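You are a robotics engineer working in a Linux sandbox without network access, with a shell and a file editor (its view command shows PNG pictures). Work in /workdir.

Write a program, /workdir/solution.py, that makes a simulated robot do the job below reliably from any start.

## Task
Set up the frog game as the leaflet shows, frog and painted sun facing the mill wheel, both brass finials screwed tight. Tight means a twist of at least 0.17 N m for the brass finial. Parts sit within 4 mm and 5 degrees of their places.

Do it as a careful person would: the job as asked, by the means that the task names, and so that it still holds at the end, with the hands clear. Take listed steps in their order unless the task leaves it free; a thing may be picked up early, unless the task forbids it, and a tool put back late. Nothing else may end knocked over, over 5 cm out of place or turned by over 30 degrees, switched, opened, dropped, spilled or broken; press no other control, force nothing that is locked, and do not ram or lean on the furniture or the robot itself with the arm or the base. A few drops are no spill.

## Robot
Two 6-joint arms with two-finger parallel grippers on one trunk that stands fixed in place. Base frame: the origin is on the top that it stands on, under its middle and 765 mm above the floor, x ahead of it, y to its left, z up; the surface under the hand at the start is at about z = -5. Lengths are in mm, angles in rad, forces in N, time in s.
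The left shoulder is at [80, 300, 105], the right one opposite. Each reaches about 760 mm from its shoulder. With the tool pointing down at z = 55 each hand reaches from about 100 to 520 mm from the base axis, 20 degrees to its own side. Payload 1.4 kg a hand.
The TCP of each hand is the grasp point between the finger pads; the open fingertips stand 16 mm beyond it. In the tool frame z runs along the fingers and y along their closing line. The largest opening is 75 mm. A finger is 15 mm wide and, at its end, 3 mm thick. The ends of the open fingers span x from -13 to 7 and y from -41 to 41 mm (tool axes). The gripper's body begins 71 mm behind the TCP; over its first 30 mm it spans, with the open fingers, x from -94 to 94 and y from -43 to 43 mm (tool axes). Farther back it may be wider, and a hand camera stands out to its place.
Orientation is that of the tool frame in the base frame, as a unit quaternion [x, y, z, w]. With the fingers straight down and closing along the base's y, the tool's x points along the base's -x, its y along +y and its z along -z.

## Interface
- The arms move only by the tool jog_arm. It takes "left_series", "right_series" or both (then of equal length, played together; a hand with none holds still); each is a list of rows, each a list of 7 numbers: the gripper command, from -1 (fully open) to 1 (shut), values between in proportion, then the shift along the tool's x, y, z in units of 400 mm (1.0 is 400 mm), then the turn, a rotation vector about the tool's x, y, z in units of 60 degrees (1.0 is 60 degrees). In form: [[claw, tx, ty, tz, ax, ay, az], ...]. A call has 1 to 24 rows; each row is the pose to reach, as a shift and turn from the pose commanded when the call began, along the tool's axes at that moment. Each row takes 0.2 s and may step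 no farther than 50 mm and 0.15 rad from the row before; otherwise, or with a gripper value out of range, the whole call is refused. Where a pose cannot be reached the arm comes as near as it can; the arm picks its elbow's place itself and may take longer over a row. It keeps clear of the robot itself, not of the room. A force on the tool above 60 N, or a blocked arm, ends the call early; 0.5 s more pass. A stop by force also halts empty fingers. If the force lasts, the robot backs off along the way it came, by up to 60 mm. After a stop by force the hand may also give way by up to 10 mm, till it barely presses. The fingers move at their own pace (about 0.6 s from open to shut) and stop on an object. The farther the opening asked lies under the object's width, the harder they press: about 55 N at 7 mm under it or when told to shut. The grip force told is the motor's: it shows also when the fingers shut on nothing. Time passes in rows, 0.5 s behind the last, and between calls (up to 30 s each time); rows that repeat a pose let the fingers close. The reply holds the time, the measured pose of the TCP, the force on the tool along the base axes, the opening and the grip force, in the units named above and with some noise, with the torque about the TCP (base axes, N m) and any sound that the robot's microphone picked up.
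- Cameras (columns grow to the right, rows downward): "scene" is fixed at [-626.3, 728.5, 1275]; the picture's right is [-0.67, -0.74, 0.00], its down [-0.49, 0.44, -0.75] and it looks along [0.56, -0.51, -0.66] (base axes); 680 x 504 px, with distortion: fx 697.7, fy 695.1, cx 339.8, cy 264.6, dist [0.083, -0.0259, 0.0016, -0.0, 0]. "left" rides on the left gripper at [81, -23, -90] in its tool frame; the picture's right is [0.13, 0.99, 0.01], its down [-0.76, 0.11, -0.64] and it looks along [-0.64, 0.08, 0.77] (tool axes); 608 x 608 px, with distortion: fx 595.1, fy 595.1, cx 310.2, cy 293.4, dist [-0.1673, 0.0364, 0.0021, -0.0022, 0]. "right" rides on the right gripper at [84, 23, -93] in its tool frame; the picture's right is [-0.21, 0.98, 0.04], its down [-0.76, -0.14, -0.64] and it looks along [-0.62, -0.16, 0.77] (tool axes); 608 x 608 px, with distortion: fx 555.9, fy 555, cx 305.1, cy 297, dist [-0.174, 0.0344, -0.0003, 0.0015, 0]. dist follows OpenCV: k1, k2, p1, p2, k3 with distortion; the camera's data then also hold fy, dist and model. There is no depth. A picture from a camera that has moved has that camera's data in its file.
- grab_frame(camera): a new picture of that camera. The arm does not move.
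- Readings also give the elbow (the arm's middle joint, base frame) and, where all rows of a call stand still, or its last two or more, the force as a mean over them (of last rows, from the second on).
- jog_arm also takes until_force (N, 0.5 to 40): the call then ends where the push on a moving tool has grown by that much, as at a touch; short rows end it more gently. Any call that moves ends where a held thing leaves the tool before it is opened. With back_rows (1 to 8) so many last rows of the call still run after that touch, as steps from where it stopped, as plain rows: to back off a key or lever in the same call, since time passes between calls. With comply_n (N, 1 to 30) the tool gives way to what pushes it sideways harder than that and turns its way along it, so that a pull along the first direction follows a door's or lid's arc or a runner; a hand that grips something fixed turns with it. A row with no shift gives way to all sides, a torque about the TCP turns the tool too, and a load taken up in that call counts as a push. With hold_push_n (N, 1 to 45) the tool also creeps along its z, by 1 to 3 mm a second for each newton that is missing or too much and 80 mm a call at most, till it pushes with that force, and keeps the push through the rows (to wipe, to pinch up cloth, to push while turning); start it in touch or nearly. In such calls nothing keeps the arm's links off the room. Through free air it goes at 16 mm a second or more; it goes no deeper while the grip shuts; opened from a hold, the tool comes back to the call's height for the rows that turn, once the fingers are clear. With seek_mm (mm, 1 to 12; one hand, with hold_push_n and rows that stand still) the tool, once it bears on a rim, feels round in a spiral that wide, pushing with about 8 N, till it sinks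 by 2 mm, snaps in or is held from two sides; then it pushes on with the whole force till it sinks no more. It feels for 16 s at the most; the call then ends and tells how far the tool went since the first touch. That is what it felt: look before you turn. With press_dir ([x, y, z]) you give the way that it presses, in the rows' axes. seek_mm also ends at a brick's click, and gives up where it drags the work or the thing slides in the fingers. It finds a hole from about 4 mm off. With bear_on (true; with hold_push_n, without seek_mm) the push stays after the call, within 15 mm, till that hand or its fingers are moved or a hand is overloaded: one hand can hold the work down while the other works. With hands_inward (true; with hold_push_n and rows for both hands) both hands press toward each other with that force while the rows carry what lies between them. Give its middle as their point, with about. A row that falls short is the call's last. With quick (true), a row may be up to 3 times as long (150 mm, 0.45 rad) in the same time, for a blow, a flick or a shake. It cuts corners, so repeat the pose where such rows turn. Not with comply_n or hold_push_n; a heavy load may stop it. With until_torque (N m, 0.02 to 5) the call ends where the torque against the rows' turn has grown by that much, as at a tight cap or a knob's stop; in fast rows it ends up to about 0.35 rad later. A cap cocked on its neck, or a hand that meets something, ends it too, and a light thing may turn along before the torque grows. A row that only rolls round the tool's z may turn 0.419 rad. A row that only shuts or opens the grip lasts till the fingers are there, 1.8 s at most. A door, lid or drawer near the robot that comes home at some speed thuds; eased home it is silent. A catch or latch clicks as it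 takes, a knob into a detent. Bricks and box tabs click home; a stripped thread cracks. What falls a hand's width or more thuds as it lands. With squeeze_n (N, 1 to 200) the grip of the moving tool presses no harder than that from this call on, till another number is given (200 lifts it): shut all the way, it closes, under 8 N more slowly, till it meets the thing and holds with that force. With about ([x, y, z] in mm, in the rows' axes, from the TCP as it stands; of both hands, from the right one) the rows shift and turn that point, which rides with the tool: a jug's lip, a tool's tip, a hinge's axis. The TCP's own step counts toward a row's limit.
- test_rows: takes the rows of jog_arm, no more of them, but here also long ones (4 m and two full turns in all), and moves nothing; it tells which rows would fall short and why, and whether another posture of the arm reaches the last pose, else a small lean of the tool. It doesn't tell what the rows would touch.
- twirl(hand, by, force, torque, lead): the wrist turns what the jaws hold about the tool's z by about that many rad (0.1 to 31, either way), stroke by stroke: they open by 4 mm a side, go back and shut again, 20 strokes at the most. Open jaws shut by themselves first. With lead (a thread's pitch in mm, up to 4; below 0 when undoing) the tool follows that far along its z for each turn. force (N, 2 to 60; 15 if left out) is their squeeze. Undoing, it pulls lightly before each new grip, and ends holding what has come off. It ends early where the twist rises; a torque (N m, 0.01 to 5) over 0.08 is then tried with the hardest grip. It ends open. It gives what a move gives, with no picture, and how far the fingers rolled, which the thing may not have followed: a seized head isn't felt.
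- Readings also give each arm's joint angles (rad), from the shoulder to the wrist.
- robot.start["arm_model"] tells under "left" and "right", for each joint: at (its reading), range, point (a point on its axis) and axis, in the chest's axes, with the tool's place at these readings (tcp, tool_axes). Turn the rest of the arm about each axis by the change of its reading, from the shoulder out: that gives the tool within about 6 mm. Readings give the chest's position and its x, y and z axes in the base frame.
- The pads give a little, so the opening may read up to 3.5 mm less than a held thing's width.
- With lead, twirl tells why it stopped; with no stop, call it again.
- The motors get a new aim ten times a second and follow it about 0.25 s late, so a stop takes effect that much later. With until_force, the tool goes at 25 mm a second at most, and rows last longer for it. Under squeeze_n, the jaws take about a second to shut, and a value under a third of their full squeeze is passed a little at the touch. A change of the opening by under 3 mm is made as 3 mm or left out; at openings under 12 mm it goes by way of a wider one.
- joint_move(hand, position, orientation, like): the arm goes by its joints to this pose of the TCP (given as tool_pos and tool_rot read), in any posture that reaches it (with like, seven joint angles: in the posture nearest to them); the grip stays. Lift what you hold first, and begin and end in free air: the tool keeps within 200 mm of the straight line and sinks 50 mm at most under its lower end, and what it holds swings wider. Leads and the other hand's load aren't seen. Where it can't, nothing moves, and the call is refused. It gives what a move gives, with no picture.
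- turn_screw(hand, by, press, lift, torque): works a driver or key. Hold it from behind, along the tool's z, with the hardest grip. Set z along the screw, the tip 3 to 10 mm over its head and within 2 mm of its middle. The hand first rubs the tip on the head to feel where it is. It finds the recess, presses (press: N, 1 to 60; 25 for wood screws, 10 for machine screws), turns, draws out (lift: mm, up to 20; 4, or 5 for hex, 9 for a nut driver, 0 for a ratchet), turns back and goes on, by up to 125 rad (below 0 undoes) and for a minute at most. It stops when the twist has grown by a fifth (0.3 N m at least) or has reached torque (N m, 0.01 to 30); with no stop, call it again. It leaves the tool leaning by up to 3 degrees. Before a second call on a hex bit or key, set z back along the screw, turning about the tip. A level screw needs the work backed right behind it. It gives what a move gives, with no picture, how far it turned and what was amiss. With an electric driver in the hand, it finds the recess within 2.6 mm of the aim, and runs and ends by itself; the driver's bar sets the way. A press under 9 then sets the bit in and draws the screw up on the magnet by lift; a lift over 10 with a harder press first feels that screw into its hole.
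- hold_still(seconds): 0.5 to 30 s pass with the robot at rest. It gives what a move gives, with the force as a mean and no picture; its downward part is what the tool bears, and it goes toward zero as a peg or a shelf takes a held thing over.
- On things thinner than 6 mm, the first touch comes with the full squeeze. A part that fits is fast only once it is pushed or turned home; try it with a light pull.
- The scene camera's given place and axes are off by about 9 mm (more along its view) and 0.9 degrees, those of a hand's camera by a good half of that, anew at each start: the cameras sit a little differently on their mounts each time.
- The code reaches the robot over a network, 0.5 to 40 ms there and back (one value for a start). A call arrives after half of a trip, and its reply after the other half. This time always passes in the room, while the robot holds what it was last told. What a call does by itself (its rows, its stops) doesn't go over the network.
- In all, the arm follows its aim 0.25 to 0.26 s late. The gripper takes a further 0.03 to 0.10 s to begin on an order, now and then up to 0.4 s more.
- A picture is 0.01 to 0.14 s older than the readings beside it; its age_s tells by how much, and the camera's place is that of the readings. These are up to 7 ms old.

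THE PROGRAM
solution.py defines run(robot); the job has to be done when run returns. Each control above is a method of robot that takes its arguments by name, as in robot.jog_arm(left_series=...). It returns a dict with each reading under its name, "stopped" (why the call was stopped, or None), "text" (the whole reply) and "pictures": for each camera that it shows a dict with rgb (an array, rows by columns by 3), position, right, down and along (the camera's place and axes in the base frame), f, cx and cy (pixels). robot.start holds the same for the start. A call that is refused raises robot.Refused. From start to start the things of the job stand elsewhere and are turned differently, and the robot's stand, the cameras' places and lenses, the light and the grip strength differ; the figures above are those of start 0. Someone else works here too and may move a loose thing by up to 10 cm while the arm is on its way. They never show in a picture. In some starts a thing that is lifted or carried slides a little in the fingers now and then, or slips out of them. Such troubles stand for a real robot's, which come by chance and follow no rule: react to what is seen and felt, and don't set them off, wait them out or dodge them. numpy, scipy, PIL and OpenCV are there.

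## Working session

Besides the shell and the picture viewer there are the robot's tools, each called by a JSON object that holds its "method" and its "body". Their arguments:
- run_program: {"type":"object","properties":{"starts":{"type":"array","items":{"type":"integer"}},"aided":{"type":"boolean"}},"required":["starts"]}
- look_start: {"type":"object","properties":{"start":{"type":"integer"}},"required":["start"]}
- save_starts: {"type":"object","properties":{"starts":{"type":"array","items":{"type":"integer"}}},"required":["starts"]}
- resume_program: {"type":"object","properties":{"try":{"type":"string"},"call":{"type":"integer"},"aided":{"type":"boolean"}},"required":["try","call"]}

Start 0 reads:
time_s: 0.0
left_tool_pos: [397.3, 296.9, 103.1]
left_tool_rot: [0.001, 1.0, -0.002, -0.011]
left_wrist_force: [-0.2, -0.1, -1.6]
left_ft_torque: [-0.01, 0.0, -0.02]
left_width: 75.1
left_gripper_force: 0.0
left_joint angles: [0.007, 0.449, 0.0, 1.365, 1.351, 1.567, 0.005]
left_elbow: [194.0, 298.9, 343.1]
right_tool_pos: [184.1, -531.1, 120.6]
right_tool_rot: [0.0, 1.0, -0.007, -0.002]
right_wrist_force: [0.1, 0.1, -0.1]
right_ft_torque: [0.01, 0.02, 0.0]
right_width: 75.1
right_gripper_force: 0.1
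right_joint angles: [-0.935, 0.045, 0.0, 1.799, 1.29, 1.583, -0.935]
right_elbow: [78.9, -326.1, 368.8]
chest position: [0.0, 0.1, 105.0]
chest axes: [[1.0, 0.0, 0.0], [0.0, 1.0, 0.0], [0.0, 0.0, 1.0]]
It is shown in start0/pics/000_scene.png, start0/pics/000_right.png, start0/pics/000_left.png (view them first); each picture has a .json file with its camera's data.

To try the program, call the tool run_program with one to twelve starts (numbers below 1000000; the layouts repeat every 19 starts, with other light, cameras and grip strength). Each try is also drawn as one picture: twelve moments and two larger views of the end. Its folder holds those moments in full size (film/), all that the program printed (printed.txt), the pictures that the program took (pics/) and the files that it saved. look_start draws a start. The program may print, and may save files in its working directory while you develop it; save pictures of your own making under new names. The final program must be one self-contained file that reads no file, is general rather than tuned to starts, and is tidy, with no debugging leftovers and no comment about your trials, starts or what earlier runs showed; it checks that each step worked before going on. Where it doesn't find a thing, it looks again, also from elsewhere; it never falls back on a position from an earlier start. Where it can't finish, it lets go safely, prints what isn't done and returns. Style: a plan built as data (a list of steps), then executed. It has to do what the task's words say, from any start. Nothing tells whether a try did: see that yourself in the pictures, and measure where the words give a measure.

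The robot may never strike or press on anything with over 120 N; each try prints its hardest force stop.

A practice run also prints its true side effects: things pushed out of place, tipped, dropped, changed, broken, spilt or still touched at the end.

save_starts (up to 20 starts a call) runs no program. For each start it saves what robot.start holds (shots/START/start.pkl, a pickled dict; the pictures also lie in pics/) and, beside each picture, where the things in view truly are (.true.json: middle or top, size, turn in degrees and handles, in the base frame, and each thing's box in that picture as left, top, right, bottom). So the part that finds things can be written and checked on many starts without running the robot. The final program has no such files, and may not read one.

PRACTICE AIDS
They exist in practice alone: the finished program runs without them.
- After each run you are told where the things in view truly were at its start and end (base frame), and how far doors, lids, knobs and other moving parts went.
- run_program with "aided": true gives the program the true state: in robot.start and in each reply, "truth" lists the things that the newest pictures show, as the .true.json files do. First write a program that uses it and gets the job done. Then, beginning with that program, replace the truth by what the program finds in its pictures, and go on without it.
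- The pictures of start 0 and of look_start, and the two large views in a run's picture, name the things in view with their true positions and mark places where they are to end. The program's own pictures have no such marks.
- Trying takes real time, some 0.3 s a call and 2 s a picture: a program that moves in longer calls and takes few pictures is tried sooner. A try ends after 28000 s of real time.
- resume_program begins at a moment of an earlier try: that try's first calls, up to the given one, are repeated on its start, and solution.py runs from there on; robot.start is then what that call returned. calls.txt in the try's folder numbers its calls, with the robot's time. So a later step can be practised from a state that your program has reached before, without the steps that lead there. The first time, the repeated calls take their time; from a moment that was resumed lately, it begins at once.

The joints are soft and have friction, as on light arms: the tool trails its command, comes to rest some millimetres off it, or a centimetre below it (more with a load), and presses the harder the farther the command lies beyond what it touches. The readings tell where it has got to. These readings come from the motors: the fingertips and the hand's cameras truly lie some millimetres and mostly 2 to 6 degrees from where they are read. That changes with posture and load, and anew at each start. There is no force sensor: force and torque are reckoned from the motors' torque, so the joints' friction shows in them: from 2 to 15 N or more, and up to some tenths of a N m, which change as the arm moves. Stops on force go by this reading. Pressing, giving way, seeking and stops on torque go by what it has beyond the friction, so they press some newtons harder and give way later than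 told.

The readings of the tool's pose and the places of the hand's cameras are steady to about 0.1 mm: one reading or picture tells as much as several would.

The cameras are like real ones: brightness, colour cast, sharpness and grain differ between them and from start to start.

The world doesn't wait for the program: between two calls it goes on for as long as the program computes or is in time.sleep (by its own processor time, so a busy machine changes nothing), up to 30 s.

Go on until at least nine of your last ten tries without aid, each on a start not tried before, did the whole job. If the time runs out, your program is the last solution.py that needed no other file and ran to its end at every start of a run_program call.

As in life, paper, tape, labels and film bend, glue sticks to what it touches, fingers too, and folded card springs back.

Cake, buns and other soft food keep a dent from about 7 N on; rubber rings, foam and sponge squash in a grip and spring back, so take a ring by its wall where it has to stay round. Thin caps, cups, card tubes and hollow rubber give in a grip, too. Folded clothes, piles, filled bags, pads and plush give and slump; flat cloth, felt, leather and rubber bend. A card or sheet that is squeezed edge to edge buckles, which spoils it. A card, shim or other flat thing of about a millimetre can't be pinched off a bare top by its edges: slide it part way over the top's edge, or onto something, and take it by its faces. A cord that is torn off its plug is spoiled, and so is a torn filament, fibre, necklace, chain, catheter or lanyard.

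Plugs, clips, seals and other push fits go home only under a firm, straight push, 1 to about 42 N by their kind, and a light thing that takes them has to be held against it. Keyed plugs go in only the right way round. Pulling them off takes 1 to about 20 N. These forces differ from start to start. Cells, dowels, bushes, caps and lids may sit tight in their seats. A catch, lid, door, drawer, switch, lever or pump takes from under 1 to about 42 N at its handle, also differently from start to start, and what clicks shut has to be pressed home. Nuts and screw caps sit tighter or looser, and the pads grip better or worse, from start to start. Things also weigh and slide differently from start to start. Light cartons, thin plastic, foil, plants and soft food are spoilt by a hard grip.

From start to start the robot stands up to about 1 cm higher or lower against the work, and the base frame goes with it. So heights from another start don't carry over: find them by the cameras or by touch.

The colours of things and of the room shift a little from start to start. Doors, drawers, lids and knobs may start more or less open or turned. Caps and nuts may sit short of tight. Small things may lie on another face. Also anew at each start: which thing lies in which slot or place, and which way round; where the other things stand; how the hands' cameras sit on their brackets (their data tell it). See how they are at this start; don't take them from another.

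```bash
cd /workdir; ls -laR . | head -50; cat start0/pics/*.json; nproc; free -g; python3 -V
```

```text
.:
total 16
drwxr-xr-x  4 agent agent 4096 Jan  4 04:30 .
drwxr-xr-x 22 root  root  4096 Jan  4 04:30 ..
drwxr-xr-x  2 agent agent 4096 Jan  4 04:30 pics
drwxr-xr-x  3 agent agent 4096 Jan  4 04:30 start0

./pics:
total 8
drwxr-xr-x 2 agent agent 4096 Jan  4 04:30 .
drwxr-xr-x 4 agent agent 4096 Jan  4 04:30 ..

./start0:
total 12
drwxr-xr-x 3 agent agent 4096 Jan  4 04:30 .
drwxr-xr-x 4 agent agent 4096 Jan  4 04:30 ..
drwxr-xr-x 2 agent agent 4096 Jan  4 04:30 pics

./start0/pics:
total 1504
drwxr-xr-x 2 agent agent   4096 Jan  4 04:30 .
drwxr-xr-x 3 agent agent   4096 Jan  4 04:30 ..
-rw-r--r-- 1 agent agent    274 Jan  1  1970 000_left.json
-rw-r--r-- 1 agent agent 513008 Jan  1  1970 000_left.png
-rw-r--r-- 1 agent agent    276 Jan  1  1970 000_right.json
-rw-r--r-- 1 agent agent 394095 Jan  1  1970 000_right.png
-rw-r--r-- 1 agent agent    272 Jan  1  1970 000_scene.json
-rw-r--r-- 1 agent agent 602707 Jan  1  1970 000_scene.png
{"position": [318.8, 274.9, 196.7], "right": [-0.1338, 0.9909, -0.0111], "down": [0.7726, 0.1113, 0.6251], "along": [0.6207, 0.075, -0.7804], "f": 595.1, "cx": 310.2, "cy": 293.4, "fy": 595.1, "dist": [-0.1673, 0.0364, 0.0021, -0.0022, 0], "model": "radial", "age_s": 0.051}{"position": [100.6, -506.4, 213.5], "right": [0.2101, 0.9764, -0.0499], "down": [0.7586, -0.1307, 0.6383], "along": [0.6168, -0.1721, -0.7681], "f": 555.9, "cx": 305.1, "cy": 297.0, "fy": 555.0, "dist": [-0.174, 0.0344, -0.0003, 0.0015, 0], "model": "radial", "age_s": 0.026}{"position": [-626.3, 728.5, 1275.0], "right": [-0.6723, -0.7402, 0.0], "down": [-0.4882, 0.4434, -0.7517], "along": [0.5564, -0.5054, -0.6595], "f": 697.7, "cx": 339.8, "cy": 264.6, "fy": 695.1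, "dist": [0.083, -0.0259, 0.0016, -0.0, 0], "model": "radial", "age_s": 0.11}2
               total        used        free      shared  buff/cache   available
Mem:               3           0           3           0           0           3
Swap:              0           0           0
Python 3.13.15
```

View /workdir/start0/pics/000_scene.png

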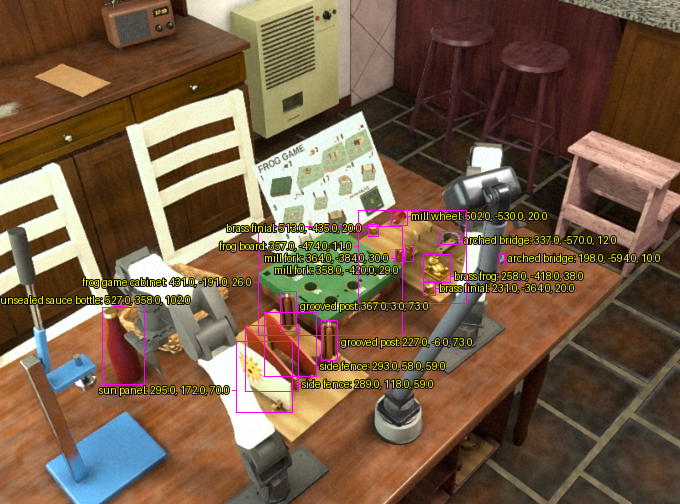

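View /workdir/start0/pics/000_left.png

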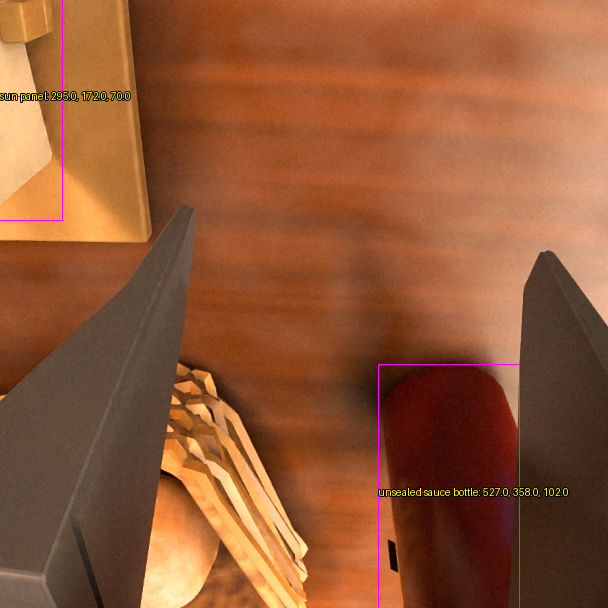

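View /workdir/start0/pics/000_right.png

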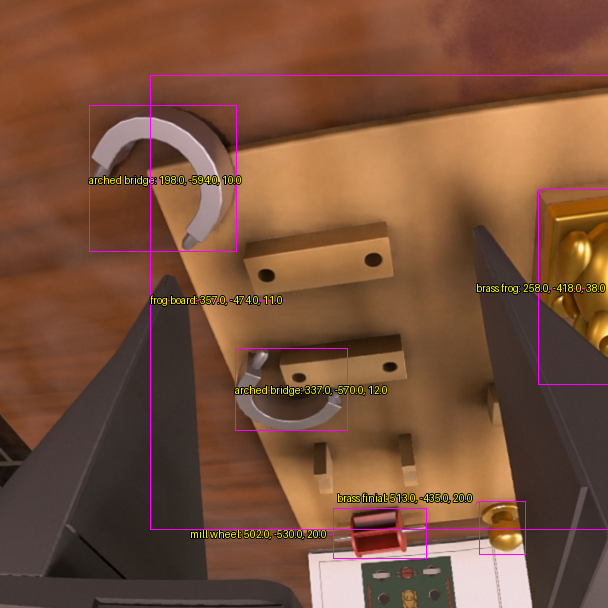

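{"method": "save_starts", "body": {"starts": [0,1,2,3,4,5,6,7,8,9,10,11,12,13,14,15,16,17,18]}}

```text
shots/0: start.pkl, pics/000_scene.true.json, pics/000_right.true.json, pics/000_left.true.json
shots/1: start.pkl, pics/000_scene.true.json, pics/000_right.true.json, pics/000_left.true.json
shots/2: start.pkl, pics/000_scene.true.json, pics/000_right.true.json, pics/000_left.true.json
shots/3: start.pkl, pics/000_scene.true.json, pics/000_right.true.json, pics/000_left.true.json
shots/4: start.pkl, pics/000_scene.true.json, pics/000_right.true.json, pics/000_left.true.json
shots/5: start.pkl, pics/000_scene.true.json, pics/000_right.true.json, pics/000_left.true.json
shots/6: start.pkl, pics/000_scene.true.json, pics/000_right.true.json, pics/000_left.true.json
shots/7: start.pkl, pics/000_scene.true.json, pics/000_right.true.json, pics/000_left.true.json
shots/8: start.pkl, pics/000_scene.true.json, pics/000_right.true.json, pics/000_left.true.json
shots/9: start.pkl, pics/000_scene.true.json, pics/000_right.true.json, pics/000_left.true.json
shots/10: start.pkl, pics/000_scene.true.json, pics/000_right.true.json, pics/000_left.true.json
shots/11: start.pkl, pics/000_scene.true.json, pics/000_right.true.json, pics/000_left.true.json
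shots/12: start.pkl, pics/000_scene.true.json, pics/000_right.true.json, pics/000_left.true.json
shots/13: start.pkl, pics/000_scene.true.json, pics/000_right.true.json, pics/000_left.true.json
shots/14: start.pkl, pics/000_scene.true.json, pics/000_right.true.json, pics/000_left.true.json
shots/15: start.pkl, pics/000_scene.true.json, pics/000_right.true.json, pics/000_left.true.json
shots/16: start.pkl, pics/000_scene.true.json, pics/000_right.true.json, pics/000_left.true.json
shots/17: start.pkl, pics/000_scene.true.json, pics/000_right.true.json, pics/000_left.true.json
shots/18: start.pkl, pics/000_scene.true.json, pics/000_right.true.json, pics/000_left.true.json
```

{"method": "look_start", "body": {"start": 1}}

```text
time_s: 0.0
left_tool_pos: [398.1, 296.7, 114.4]
left_tool_rot: [0.0, 1.0, -0.003, -0.01]
left_wrist_force: [-0.8, 0.1, -0.6]
left_ft_torque: [0.01, 0.01, 0.0]
left_width: 74.9
left_gripper_force: 0.0
left_joint angles: [0.007, 0.45, 0.0, 1.318, 1.393, 1.566, 0.005]
left_elbow: [194.9, 299.1, 343.0]
right_tool_pos: [187.7, -627.5, 120.0]
right_tool_rot: [0.001, 1.0, -0.006, -0.001]
right_wrist_force: [0.5, -0.8, 0.4]
right_ft_torque: [-0.02, 0.01, -0.03]
right_width: 74.9
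right_gripper_force: 0.1
right_joint angles: [-1.086, 0.37, 0.0, 1.403, 1.358, 1.578, -1.084]
right_elbow: [114.0, -402.0, 351.1]
chest position: [0.1, 0.0, 105.0]
chest axes: [[1.0, 0.0, 0.0], [0.0, 1.0, 0.0], [0.0, 0.0, 1.0]]
pictures: runs/002_start1/pics/000_scene.png, runs/002_start1/pics/000_right.png, runs/002_start1/pics/000_left.png
```

```bash
cd /workdir; ls shots/0 shots/0/pics; python3 -c "
import json
d=json.load(open('shots/0/pics/000_scene.true.json'))
print(type(d))
for t in (d if isinstance(d,list) else d.items()): print(t)
"; python3 -c "
import pickle
d=pickle.load(open('shots/0/start.pkl','rb'))
for k,v in d.items():
    if k!='pictures': print(k,v)
for k,v in d['pictures'].items(): print(k,{a:b for a,b in v.items() if a!='rgb'})
"; pip list 2>/dev/null
```

```text
shots/0:
pics
start.pkl

shots/0/pics:
000_left.json
000_left.png
000_left.true.json
000_right.json
000_right.png
000_right.true.json
000_scene.json
000_scene.png
000_scene.true.json
<class 'dict'>
('time_s', 0.0)
('things', [{'name': 'frog game cabinet', 'centre': [431.0, -191.0, 26.0], 'size': [284.0, 254.0, 62.0], 'yaw': -88.0, 'tilt': 0, 'foot_top_z': [-5.0, 57.0], 'box': [258, 226, 402, 335]}, {'name': 'grooved post', 'centre': [227.0, -6.0, 73.0], 'size': [26.0, 26.0, 137.0], 'yaw': 91.0, 'tilt': 0, 'foot_top_z': [5.0, 142.0], 'box': [321, 320, 337, 360]}, {'name': 'side fence', 'centre': [289.0, 118.0, 59.0], 'size': [6.0, 162.0, 107.0], 'yaw': -86.0, 'tilt': 0, 'foot_top_z': [6.0, 113.0], 'box': [245, 325, 298, 391]}, {'name': 'mill fork', 'centre': [364.0, -384.0, 30.0], 'size': [12.0, 16.0, 50.0], 'yaw': -88.0, 'tilt': 0, 'foot_top_z': [5.0, 55.0], 'box': [395, 249, 403, 263]}, {'name': 'arched bridge', 'centre': [198.0, -594.0, 10.0], 'size': [58.0, 16.0, 49.0], 'yaw': -136.0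, 'tilt': 90, 'foot_top_z': [-5.0, 24.0], 'box': [499, 254, 504, 265]}, {'name': 'grooved post', 'centre': [367.0, 3.0, 73.0], 'size': [26.0, 26.0, 137.0], 'yaw': 94.0, 'tilt': 0, 'foot_top_z': [5.0, 142.0], 'box': [280, 291, 296, 331]}, {'name': 'side fence', 'centre': [293.0, 58.0, 59.0], 'size': [6.0, 162.0, 107.0], 'yaw': -86.0, 'tilt': 0, 'foot_top_z': [6.0, 113.0], 'box': [264, 312, 316, 376]}, {'name': 'mill fork', 'centre': [358.0, -420.0, 29.0], 'size': [12.0, 16.0, 50.0], 'yaw': 8.0, 'tilt': 0, 'foot_top_z': [4.0, 54.0], 'box': [405, 245, 413, 261]}, {'name': 'arched bridge', 'centre': [337.0, -570.0, 12.0], 'size': [58.0, 16.0, 49.0], 'yaw': 53.0, 'tilt': 90, 'foot_top_z': [4.0, 20.0], 'box': [439, 231, 460, 244]}, {'name': 'sun panel', 'centre': [295.0, 172.0, 70.0], 'size': [235.0, 6.0, 125.0], 'yaw': -171.0, 'tilt': 2, 'foot_top_z': [4.0, 137.0], 'box': [236, 341, 292, 412]}, {'name': 'mill wheel', 'centre': [502.0, -530.0, 20.0], 'size': [70.0, 32.0, 32.0], 'yaw': -81.0, 'tilt': 11, 'foot_top_z': [1.0, 38.0], 'box': [391, 210, 407, 225]}, {'name': 'brass frog', 'centre': [258.0, -418.0, 38.0], 'size': [46.0, 62.0, 67.0], 'yaw': 92.0, 'tilt': 0, 'foot_top_z': [5.0, 72.0], 'box': [423, 254, 450, 282]}, {'name': 'brass finial', 'centre': [513.0, -435.0, 20.0], 'size': [30.0, 30.0, 32.0], 'yaw': 106.0, 'tilt': 0, 'foot_top_z': [4.0, 36.0], 'box': [368, 224, 378, 236]}, {'name': 'brass finial', 'centre': [231.0, -364.0, 20.0], 'size': [30.0, 30.0, 32.0], 'yaw': 125.0, 'tilt': 0, 'foot_top_z': [4.0, 36.0], 'box': [423, 281, 435, 295]}, {'name': 'unsealed sauce bottle', 'centre': [527.0, 358.0, 102.0], 'size': [60.0, 60.0, 214.0], 'yaw': 55.0, 'tilt': 0, 'foot_top_z': [-5.0, 209.0], 'box': [102, 307, 144, 384]}, {'name': 'frog board', 'centre': [357.0, -474.0, 11.0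], 'size': [250.0, 330.0, 33.0], 'yaw': -88.0, 'tilt': 0, 'foot_top_z': [-5.0, 28.0], 'box': [358, 210, 466, 303]}])
stopped None
text time_s: 0.0
left_tool_pos: [397.3, 296.9, 103.1]
left_tool_rot: [0.001, 1.0, -0.002, -0.011]
left_wrist_force: [-0.2, -0.1, -1.6]
left_ft_torque: [-0.01, 0.0, -0.02]
left_width: 75.1
left_gripper_force: 0.0
left_joint angles: [0.007, 0.449, 0.0, 1.365, 1.351, 1.567, 0.005]
left_elbow: [194.0, 298.9, 343.1]
right_tool_pos: [184.1, -531.1, 120.6]
right_tool_rot: [0.0, 1.0, -0.007, -0.002]
right_wrist_force: [0.1, 0.1, -0.1]
right_ft_torque: [0.01, 0.02, 0.0]
right_width: 75.1
right_gripper_force: 0.1
right_joint angles: [-0.935, 0.045, 0.0, 1.799, 1.29, 1.583, -0.935]
right_elbow: [78.9, -326.1, 368.8]
chest position: [0.0, 0.1, 105.0]
chest axes: [[1.0, 0.0, 0.0], [0.0, 1.0, 0.0], [0.0, 0.0, 1.0]]
time_s 0.0
left_tool_pos [397.3, 296.9, 103.1]
left_tool_rot [0.001, 1.0, -0.002, -0.011]
left_wrist_force [-0.2, -0.1, -1.6]
left_ft_torque [-0.01, 0.0, -0.02]
left_width 75.1
left_gripper_force 0.0
left_joint angles [0.007, 0.449, 0.0, 1.365, 1.351, 1.567, 0.005]
left_elbow [194.0, 298.9, 343.1]
right_tool_pos [184.1, -531.1, 120.6]
right_tool_rot [0.0, 1.0, -0.007, -0.002]
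right_wrist_force [0.1, 0.1, -0.1]
right_ft_torque [0.01, 0.02, 0.0]
right_width 75.1
right_gripper_force 0.1
right_joint angles [-0.935, 0.045, 0.0, 1.799, 1.29, 1.583, -0.935]
right_elbow [78.9, -326.1, 368.8]
chest position [0.0, 0.1, 105.0]
chest axes [[1.0, 0.0, 0.0], [0.0, 1.0, 0.0], [0.0, 0.0, 1.0]]
arm_model {'left': {'at': [0.00733, 0.4482, 0.0, 1.3652, 1.35001, 1.56748, 0.00576], 'range': [[-2.58309, 3.01942], [-1.53589, 2.05949], [0.0, 0.0], [0.03491, 3.05433], [-1.53589, 1.53589], [0.03491, 3.10669], [-2.05949, 2.05949]], 'point': [[60.0, 300.0, -40.9], [80.0, 299.8, 0.0], [80.0, 299.8, 0.0], [194.4, 299.0, 238.0], [446.6, 297.2, 237.3], [484.5, 296.9, 162.5], [444.2, 297.1, 128.1]], 'axis': [[0.0, 0.0, -1.0], [0.0073, 1.0, 0.0], [0.0, 0.0, 0.0], [0.0073, 1.0, 0.0], [0.0073, 1.0, 0.0], [0.9997, -0.0073, -0.0219], [0.0219, 0.0031, 0.9998]], 'slides': [False, False, False, False, False, False, False], 'tcp': [397.4, 296.7, -1.9], 'tool_axes': [[-0.9998, 0.0016, 0.0219], [0.0015, 1.0, -0.0032], [-0.0219, -0.0031, -0.9998]]}, 'right': {'at': [-0.93462, 0.04468, 0.0, 1.79909, 1.28997, 1.58336, -0.93515], 'range': [[-2.58309, 3.01942], [-1.53589, 2.05949], [0.0, 0.0], [0.03491, 3.05433], [-1.53589, 1.53589], [0.03491, 3.10669], [-2.05949, 2.05949]], 'point': [[60.0, -300.0, -40.9], [71.9, -316.1, 0.0], [71.9, -316.1, 0.0], [78.9, -325.5, 263.8], [228.7, -528.3, 255.5], [252.5, -560.6, 181.8], [228.8, -529.3, 146.2]], 'axis': [[0.0, 0.0, 1.0], [0.8044, 0.5941, 0.0], [0.0, 0.0, 0.0], [0.8044, 0.5941, 0.0], [0.8044, 0.5941, 0.0], [-0.5941, 0.8044, -0.0079], [-0.0054, -0.0139, -0.9999]], 'slides': [False, False, False, False, False, False, False], 'tcp': [184.1, -531.2, 15.5], 'tool_axes': [[-1.0, -0.0004, 0.0054], [-0.0004, 0.9999, -0.0139], [-0.0054, -0.0139, -0.9999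]]}}
scene {'position': array([-626.3,  728.5, 1275. ]), 'right': array([-0.6723, -0.7402,  0.    ]), 'down': array([-0.4882,  0.4434, -0.7517]), 'along': array([ 0.5564, -0.5054, -0.6595]), 'f': 697.7, 'cx': 339.8, 'cy': 264.6, 'fy': 695.1, 'dist': array([ 0.083 , -0.0259,  0.0016, -0.    ,  0.    ]), 'model': 'radial', 'age_s': 0.11}
right {'position': array([ 100.6, -506.4,  213.5]), 'right': array([ 0.2101,  0.9764, -0.0499]), 'down': array([ 0.7586, -0.1307,  0.6383]), 'along': array([ 0.6168, -0.1721, -0.7681]), 'f': 555.9, 'cx': 305.1, 'cy': 297.0, 'fy': 555.0, 'dist': array([-0.174 ,  0.0344, -0.0003,  0.0015,  0.    ]), 'model': 'radial', 'age_s': 0.026}
left {'position': array([318.8, 274.9, 196.7]), 'right': array([-0.1338,  0.9909, -0.0111]), 'down': array([0.7726, 0.1113, 0.6251]), 'along': array([ 0.6207,  0.075 , -0.7804]), 'f': 595.1, 'cx': 310.2, 'cy': 293.4, 'fy': 595.1, 'dist': array([-0.1673,  0.0364,  0.0021, -0.0022,  0.    ]), 'model': 'radial', 'age_s': 0.051}
```

View /workdir/runs/002_start1/pics/000_scene.png

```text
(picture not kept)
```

```bash
cd /workdir; cat > /workdir/tab.py <<'E'
import json,pickle,sys
for s in range(19):
    d=pickle.load(open(f'shots/{s}/start.pkl','rb'))
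    print('---',s,'L',d['left_tool_pos'],'R',d['right_tool_pos'],'cam',d['pictures']['scene']['position'],d['pictures']['scene']['f'],d['pictures']['scene']['rgb'].shape,d['pictures']['left']['rgb'].shape,d['pictures']['left']['f'],d['pictures']['right']['f'])
    T={}
    for c in ('scene','left','right'):
        for t in json.load(open(f'shots/{s}/pics/000_{c}.true.json'))['things']:
            T[(t['name'],tuple(t['centre']))]=t
    if s<4:
      for k in sorted(T):
        t=T[k]; print('  ',t['name'],[int(a) for a in t['centre']],[int(a) for a in t['size']],t['yaw'],t['tilt'],t['foot_top_z'],{a:b for a,b in t.items() if a not in('name','centre','size','yaw','tilt','foot_top_z','box')})
E
python3 tab.py; python3 -c "
import numpy,scipy,cv2,PIL;print(numpy.__version__,scipy.__version__,cv2.__version__,PIL.__version__)"; python3 -c "import matplotlib"; python3 -c "import numba";python3 -c "import mujoco"; which gcc g++ cc
```

```text
--- 0 L [397.3, 296.9, 103.1] R [184.1, -531.1, 120.6] cam [-626.3  728.5 1275. ] 697.7 (504, 680, 3) (608, 608, 3) 595.1 555.9
   arched bridge [198, -594, 10] [58, 16, 49] -136.0 90 [-5.0, 24.0] {}
   arched bridge [337, -570, 12] [58, 16, 49] 53.0 90 [4.0, 20.0] {}
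   brass finial [231, -364, 20] [30, 30, 32] 125.0 0 [4.0, 36.0] {}
   brass finial [513, -435, 20] [30, 30, 32] 106.0 0 [4.0, 36.0] {}
   brass frog [258, -418, 38] [46, 62, 67] 92.0 0 [5.0, 72.0] {}
   frog board [357, -474, 11] [250, 330, 33] -88.0 0 [-5.0, 28.0] {}
   frog game cabinet [431, -191, 26] [284, 254, 62] -88.0 0 [-5.0, 57.0] {}
   grooved post [227, -6, 73] [26, 26, 137] 91.0 0 [5.0, 142.0] {}
   grooved post [367, 3, 73] [26, 26, 137] 94.0 0 [5.0, 142.0] {}
   mill fork [358, -420, 29] [12, 16, 50] 8.0 0 [4.0, 54.0] {}
   mill fork [364, -384, 30] [12, 16, 50] -88.0 0 [5.0, 55.0] {}
   mill wheel [502, -530, 20] [70, 32, 32] -81.0 11 [1.0, 38.0] {}
   side fence [289, 118, 59] [6, 162, 107] -86.0 0 [6.0, 113.0] {}
   side fence [293, 58, 59] [6, 162, 107] -86.0 0 [6.0, 113.0] {}
   sun panel [295, 172, 70] [235, 6, 125] -171.0 2 [4.0, 137.0] {}
   unsealed sauce bottle [527, 358, 102] [60, 60, 214] 55.0 0 [-5.0, 209.0] {}
--- 1 L [398.1, 296.7, 114.4] R [187.7, -627.5, 120.0] cam [-50.  247.1 972. ] 556.8 (504, 680, 3) (608, 608, 3) 566.3 581.9
   arched bridge [214, -658, 17] [58, 16, 49] 60.0 90 [9.0, 25.0] {}
   arched bridge [476, -636, 17] [58, 16, 49] -3.0 90 [9.0, 25.0] {}
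   brass finial [358, -570, 25] [30, 30, 32] -170.0 0 [9.0, 41.0] {}
   brass finial [407, -501, 25] [30, 30, 32] 26.0 0 [9.0, 41.0] {}
   brass frog [513, -569, 42] [46, 62, 67] -38.0 0 [9.0, 76.0] {}
   crown capper [387, 438, 185] [160, 190, 370] 0.0 0 [0.0, 370.0] {}
   frog game cabinet [439, -249, 31] [284, 254, 62] -98.0 0 [0.0, 62.0] {}
   grooved post [267, -34, 78] [26, 26, 137] 88.0 0 [10.0, 147.0] {}
   grooved post [407, -38, 78] [26, 26, 137] 88.0 0 [10.0, 147.0] {}
   mill fork [367, -517, 35] [12, 16, 50] 180.0 0 [10.0, 60.0] {}
   mill fork [380, -435, 34] [12, 16, 50] 88.0 0 [9.0, 59.0] {}
   mill wheel [345, -660, 25] [70, 32, 32] 146.0 0 [9.0, 41.0] {}
   side fence [338, 24, 64] [6, 162, 107] -92.0 0 [11.0, 118.0] {}
   side fence [340, 84, 64] [6, 162, 107] -92.0 0 [11.0, 118.0] {}
   sun panel [342, 144, 77] [235, 6, 125] 178.0 0 [15.0, 140.0] {}
   unsealed sauce bottle [567, 286, 107] [60, 60, 214] -26.0 0 [0.0, 214.0] {}
--- 2 L [394.8, 297.3, 118.9] R [177.1, -534.5, 124.1] cam [   34.9 -1206.2   894. ] 660.3 (504, 680, 3) (608, 608, 3) 573.4 497.6
   arched bridge [224, -601, 20] [58, 16, 49] -71.0 0 [-4.0, 45.0] {}
   arched bridge [350, -611, 13] [58, 16, 49] -15.0 90 [5.0, 21.0] {}
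   brass finial [514, -530, 21] [30, 30, 32] 124.0 0 [5.0, 37.0] {}
   brass finial [538, -433, 21] [30, 30, 32] -150.0 0 [5.0, 37.0] {}
   brass frog [364, -430, 38] [46, 62, 67] 103.0 0 [5.0, 72.0] {}
   crown capper [361, 487, 181] [160, 190, 370] 5.0 0 [-4.0, 366.0] {}
   frog game cabinet [472, -211, 27] [284, 254, 62] -85.0 0 [-4.0, 58.0] {}
   grooved post [302, -34, 74] [26, 26, 137] 95.0 0 [6.0, 143.0] {}
   grooved post [442, -23, 74] [26, 26, 137] 9.0 0 [6.0, 143.0] {}
   mill fork [395, -474, 30] [12, 16, 50] -166.0 0 [5.0, 55.0] {}
   mill fork [412, -407, 31] [12, 16, 50] -85.0 0 [6.0, 56.0] {}
   mill wheel [470, -469, 21] [70, 32, 32] 95.0 0 [5.0, 37.0] {}
   side fence [362, 91, 60] [6, 162, 107] -85.0 0 [7.0, 114.0] {}
   side fence [367, 31, 60] [6, 162, 107] -85.0 0 [7.0, 114.0] {}
   sun panel [358, 151, 73] [235, 6, 125] 5.0 0 [11.0, 136.0] {}
   unsealed sauce bottle [593, 288, 103] [60, 60, 214] 53.0 0 [-4.0, 210.0] {}
--- 3 L [396.0, 298.1, 118.2] R [186.6, -628.3, 119.9] cam [-212.5  385.2  809.5] 704.6 (504, 680, 3) (608, 608, 3) 574.5 571.3
   arched bridge [123, -645, 13] [58, 16, 49] 53.0 90 [5.0, 21.0] {}
   arched bridge [223, -541, 31] [58, 16, 49] 68.0 4 [5.0, 58.0] {}
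   brass finial [284, -691, 21] [30, 30, 32] -104.0 0 [5.0, 37.0] {}
   brass finial [490, -569, 10] [30, 30, 32] 83.0 92 [-11.0, 30.0] {}
   brass frog [206, -457, 30] [46, 62, 67] 46.0 0 [-4.0, 63.0] {}
   crown capper [414, 371, 181] [160, 190, 370] -6.0 0 [-4.0, 366.0] {}
   frog board [287, -606, 13] [250, 330, 33] -96.0 0 [-4.0, 29.0] {}
   frog game cabinet [400, -336, 27] [284, 254, 62] -96.0 0 [-4.0, 58.0] {}
   grooved post [272, -115, 75] [26, 26, 137] -171.0 0 [6.0, 143.0] {}
   grooved post [412, -106, 75] [26, 26, 137] 94.0 0 [6.0, 143.0] {}
   mill fork [275, -563, 30] [12, 16, 50] -74.0 0 [5.0, 55.0] {}
   mill fork [306, -518, 31] [12, 16, 50] -96.0 0 [6.0, 56.0] {}
   mill wheel [419, -655, 21] [70, 32, 32] 159.0 11 [2.0, 40.0] {}
   side fence [334, 9, 61] [6, 162, 107] -86.0 0 [7.0, 114.0] {}
   side fence [338, -50, 61] [6, 162, 107] -86.0 0 [7.0, 114.0] {}
   sun panel [330, 69, 74] [235, 6, 125] 4.0 0 [11.0, 136.0] {}
--- 4 L [397.9, 298.3, 119.3] R [159.0, -541.0, 125.1] cam [-287.1  699.5 1060.1] 677.1 (504, 680, 3) (608, 608, 3) 542.0 537.3
--- 5 L [398.7, 297.0, 117.2] R [178.6, -533.7, 120.2] cam [ 122.9 -930.2  712.1] 490.4 (504, 680, 3) (608, 608, 3) 557.8 507.0
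--- 6 L [395.1, 296.9, 114.2] R [186.6, -627.8, 120.5] cam [-292.6  451.8 1178.3] 677.1 (504, 680, 3) (608, 608, 3) 594.6 552.6
--- 7 L [397.9, 296.7, 117.6] R [191.1, -528.5, 124.4] cam [-119.9  376.4  807.5] 594.2 (504, 680, 3) (608, 608, 3) 609.1 558.0
--- 8 L [395.7, 297.0, 127.2] R [164.5, -534.1, 124.5] cam [-82.7 257.4 942.2] 587.4 (504, 680, 3) (608, 608, 3) 497.1 567.1
--- 9 L [396.9, 297.5, 127.6] R [159.7, -540.8, 126.4] cam [-342.8  534.5 1069.2] 683.9 (504, 680, 3) (608, 608, 3) 574.5 581.5
--- 10 L [396.2, 297.2, 113.7] R [187.3, -628.0, 120.4] cam [-193.6  430.   744.4] 697.7 (504, 680, 3) (608, 608, 3) 590.4 511.3
--- 11 L [397.3, 296.8, 101.9] R [174.0, -536.0, 120.7] cam [-70.3 404.4 862.3] 625.4 (504, 680, 3) (608, 608, 3) 571.9 500.5
--- 12 L [387.8, 220.5, 123.8] R [187.5, -627.7, 119.2] cam [-240.8  334.9 1188.8] 690.8 (504, 680, 3) (608, 608, 3) 593.6 502.0
--- 13 L [396.8, 297.1, 114.2] R [187.2, -628.0, 120.5] cam [-387.1  598.9 1556.9] 697.7 (504, 680, 3) (608, 608, 3) 496.9 547.9
--- 14 L [388.7, 220.5, 113.4] R [397.2, -296.9, 120.8] cam [ -741.4 -1152.1  1278.5] 690.8 (504, 680, 3) (608, 608, 3) 523.4 574.2
--- 15 L [399.2, 297.2, 114.4] R [187.1, -628.5, 119.1] cam [-96.1 223.6 965.2] 591.5 (504, 680, 3) (608, 608, 3) 544.0 602.0
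--- 16 L [396.5, 296.5, 116.9] R [197.3, -524.6, 123.6] cam [ 230.6 -884.4  755. ] 458.1 (504, 680, 3) (608, 608, 3) 525.2 517.8
--- 17 L [396.6, 297.3, 113.9] R [187.7, -627.7, 120.2] cam [  9.9 462.7 819. ] 592.1 (504, 680, 3) (608, 608, 3) 608.2 516.6
--- 18 L [397.6, 296.9, 114.9] R [188.7, -627.1, 121.1] cam [-14.7 307.5 928.7] 547.6 (504, 680, 3) (608, 608, 3) 553.7 498.0
2.3.5 1.16.1 4.12.0 12.3.0Traceback (most recent call last):
  File "<string>", line 1, in <module>
    import matplotlib
ModuleNotFoundError: No module named 'matplotlib'
Traceback (most recent call last):
  File "<string>", line 1, in <module>
    import numba
ModuleNotFoundError: No module named 'numba'
which: no gcc in (/usr/local/sbin:/usr/local/bin:/usr/sbin:/usr/bin:/sbin:/bin)
which: no g++ in (/usr/local/sbin:/usr/local/bin:/usr/sbin:/usr/bin:/sbin:/bin)
which: no cc in (/usr/local/sbin:/usr/local/bin:/usr/sbin:/usr/bin:/sbin:/bin)
```

```bash
cd /workdir; mkdir -p v; python3 -c "
import cv2,numpy as np
for g in range(3):
    ims=[cv2.imread(f'shots/{s}/pics/000_scene.png') for s in range(g*6,g*6+6)]
    ims=[cv2.resize(i,(680,504)) for i in ims]
    cv2.imwrite(f'v/sc{g}.png',np.vstack([np.hstack(ims[:3]),np.hstack(ims[3:])]))
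"
```

```text
(no output)
```

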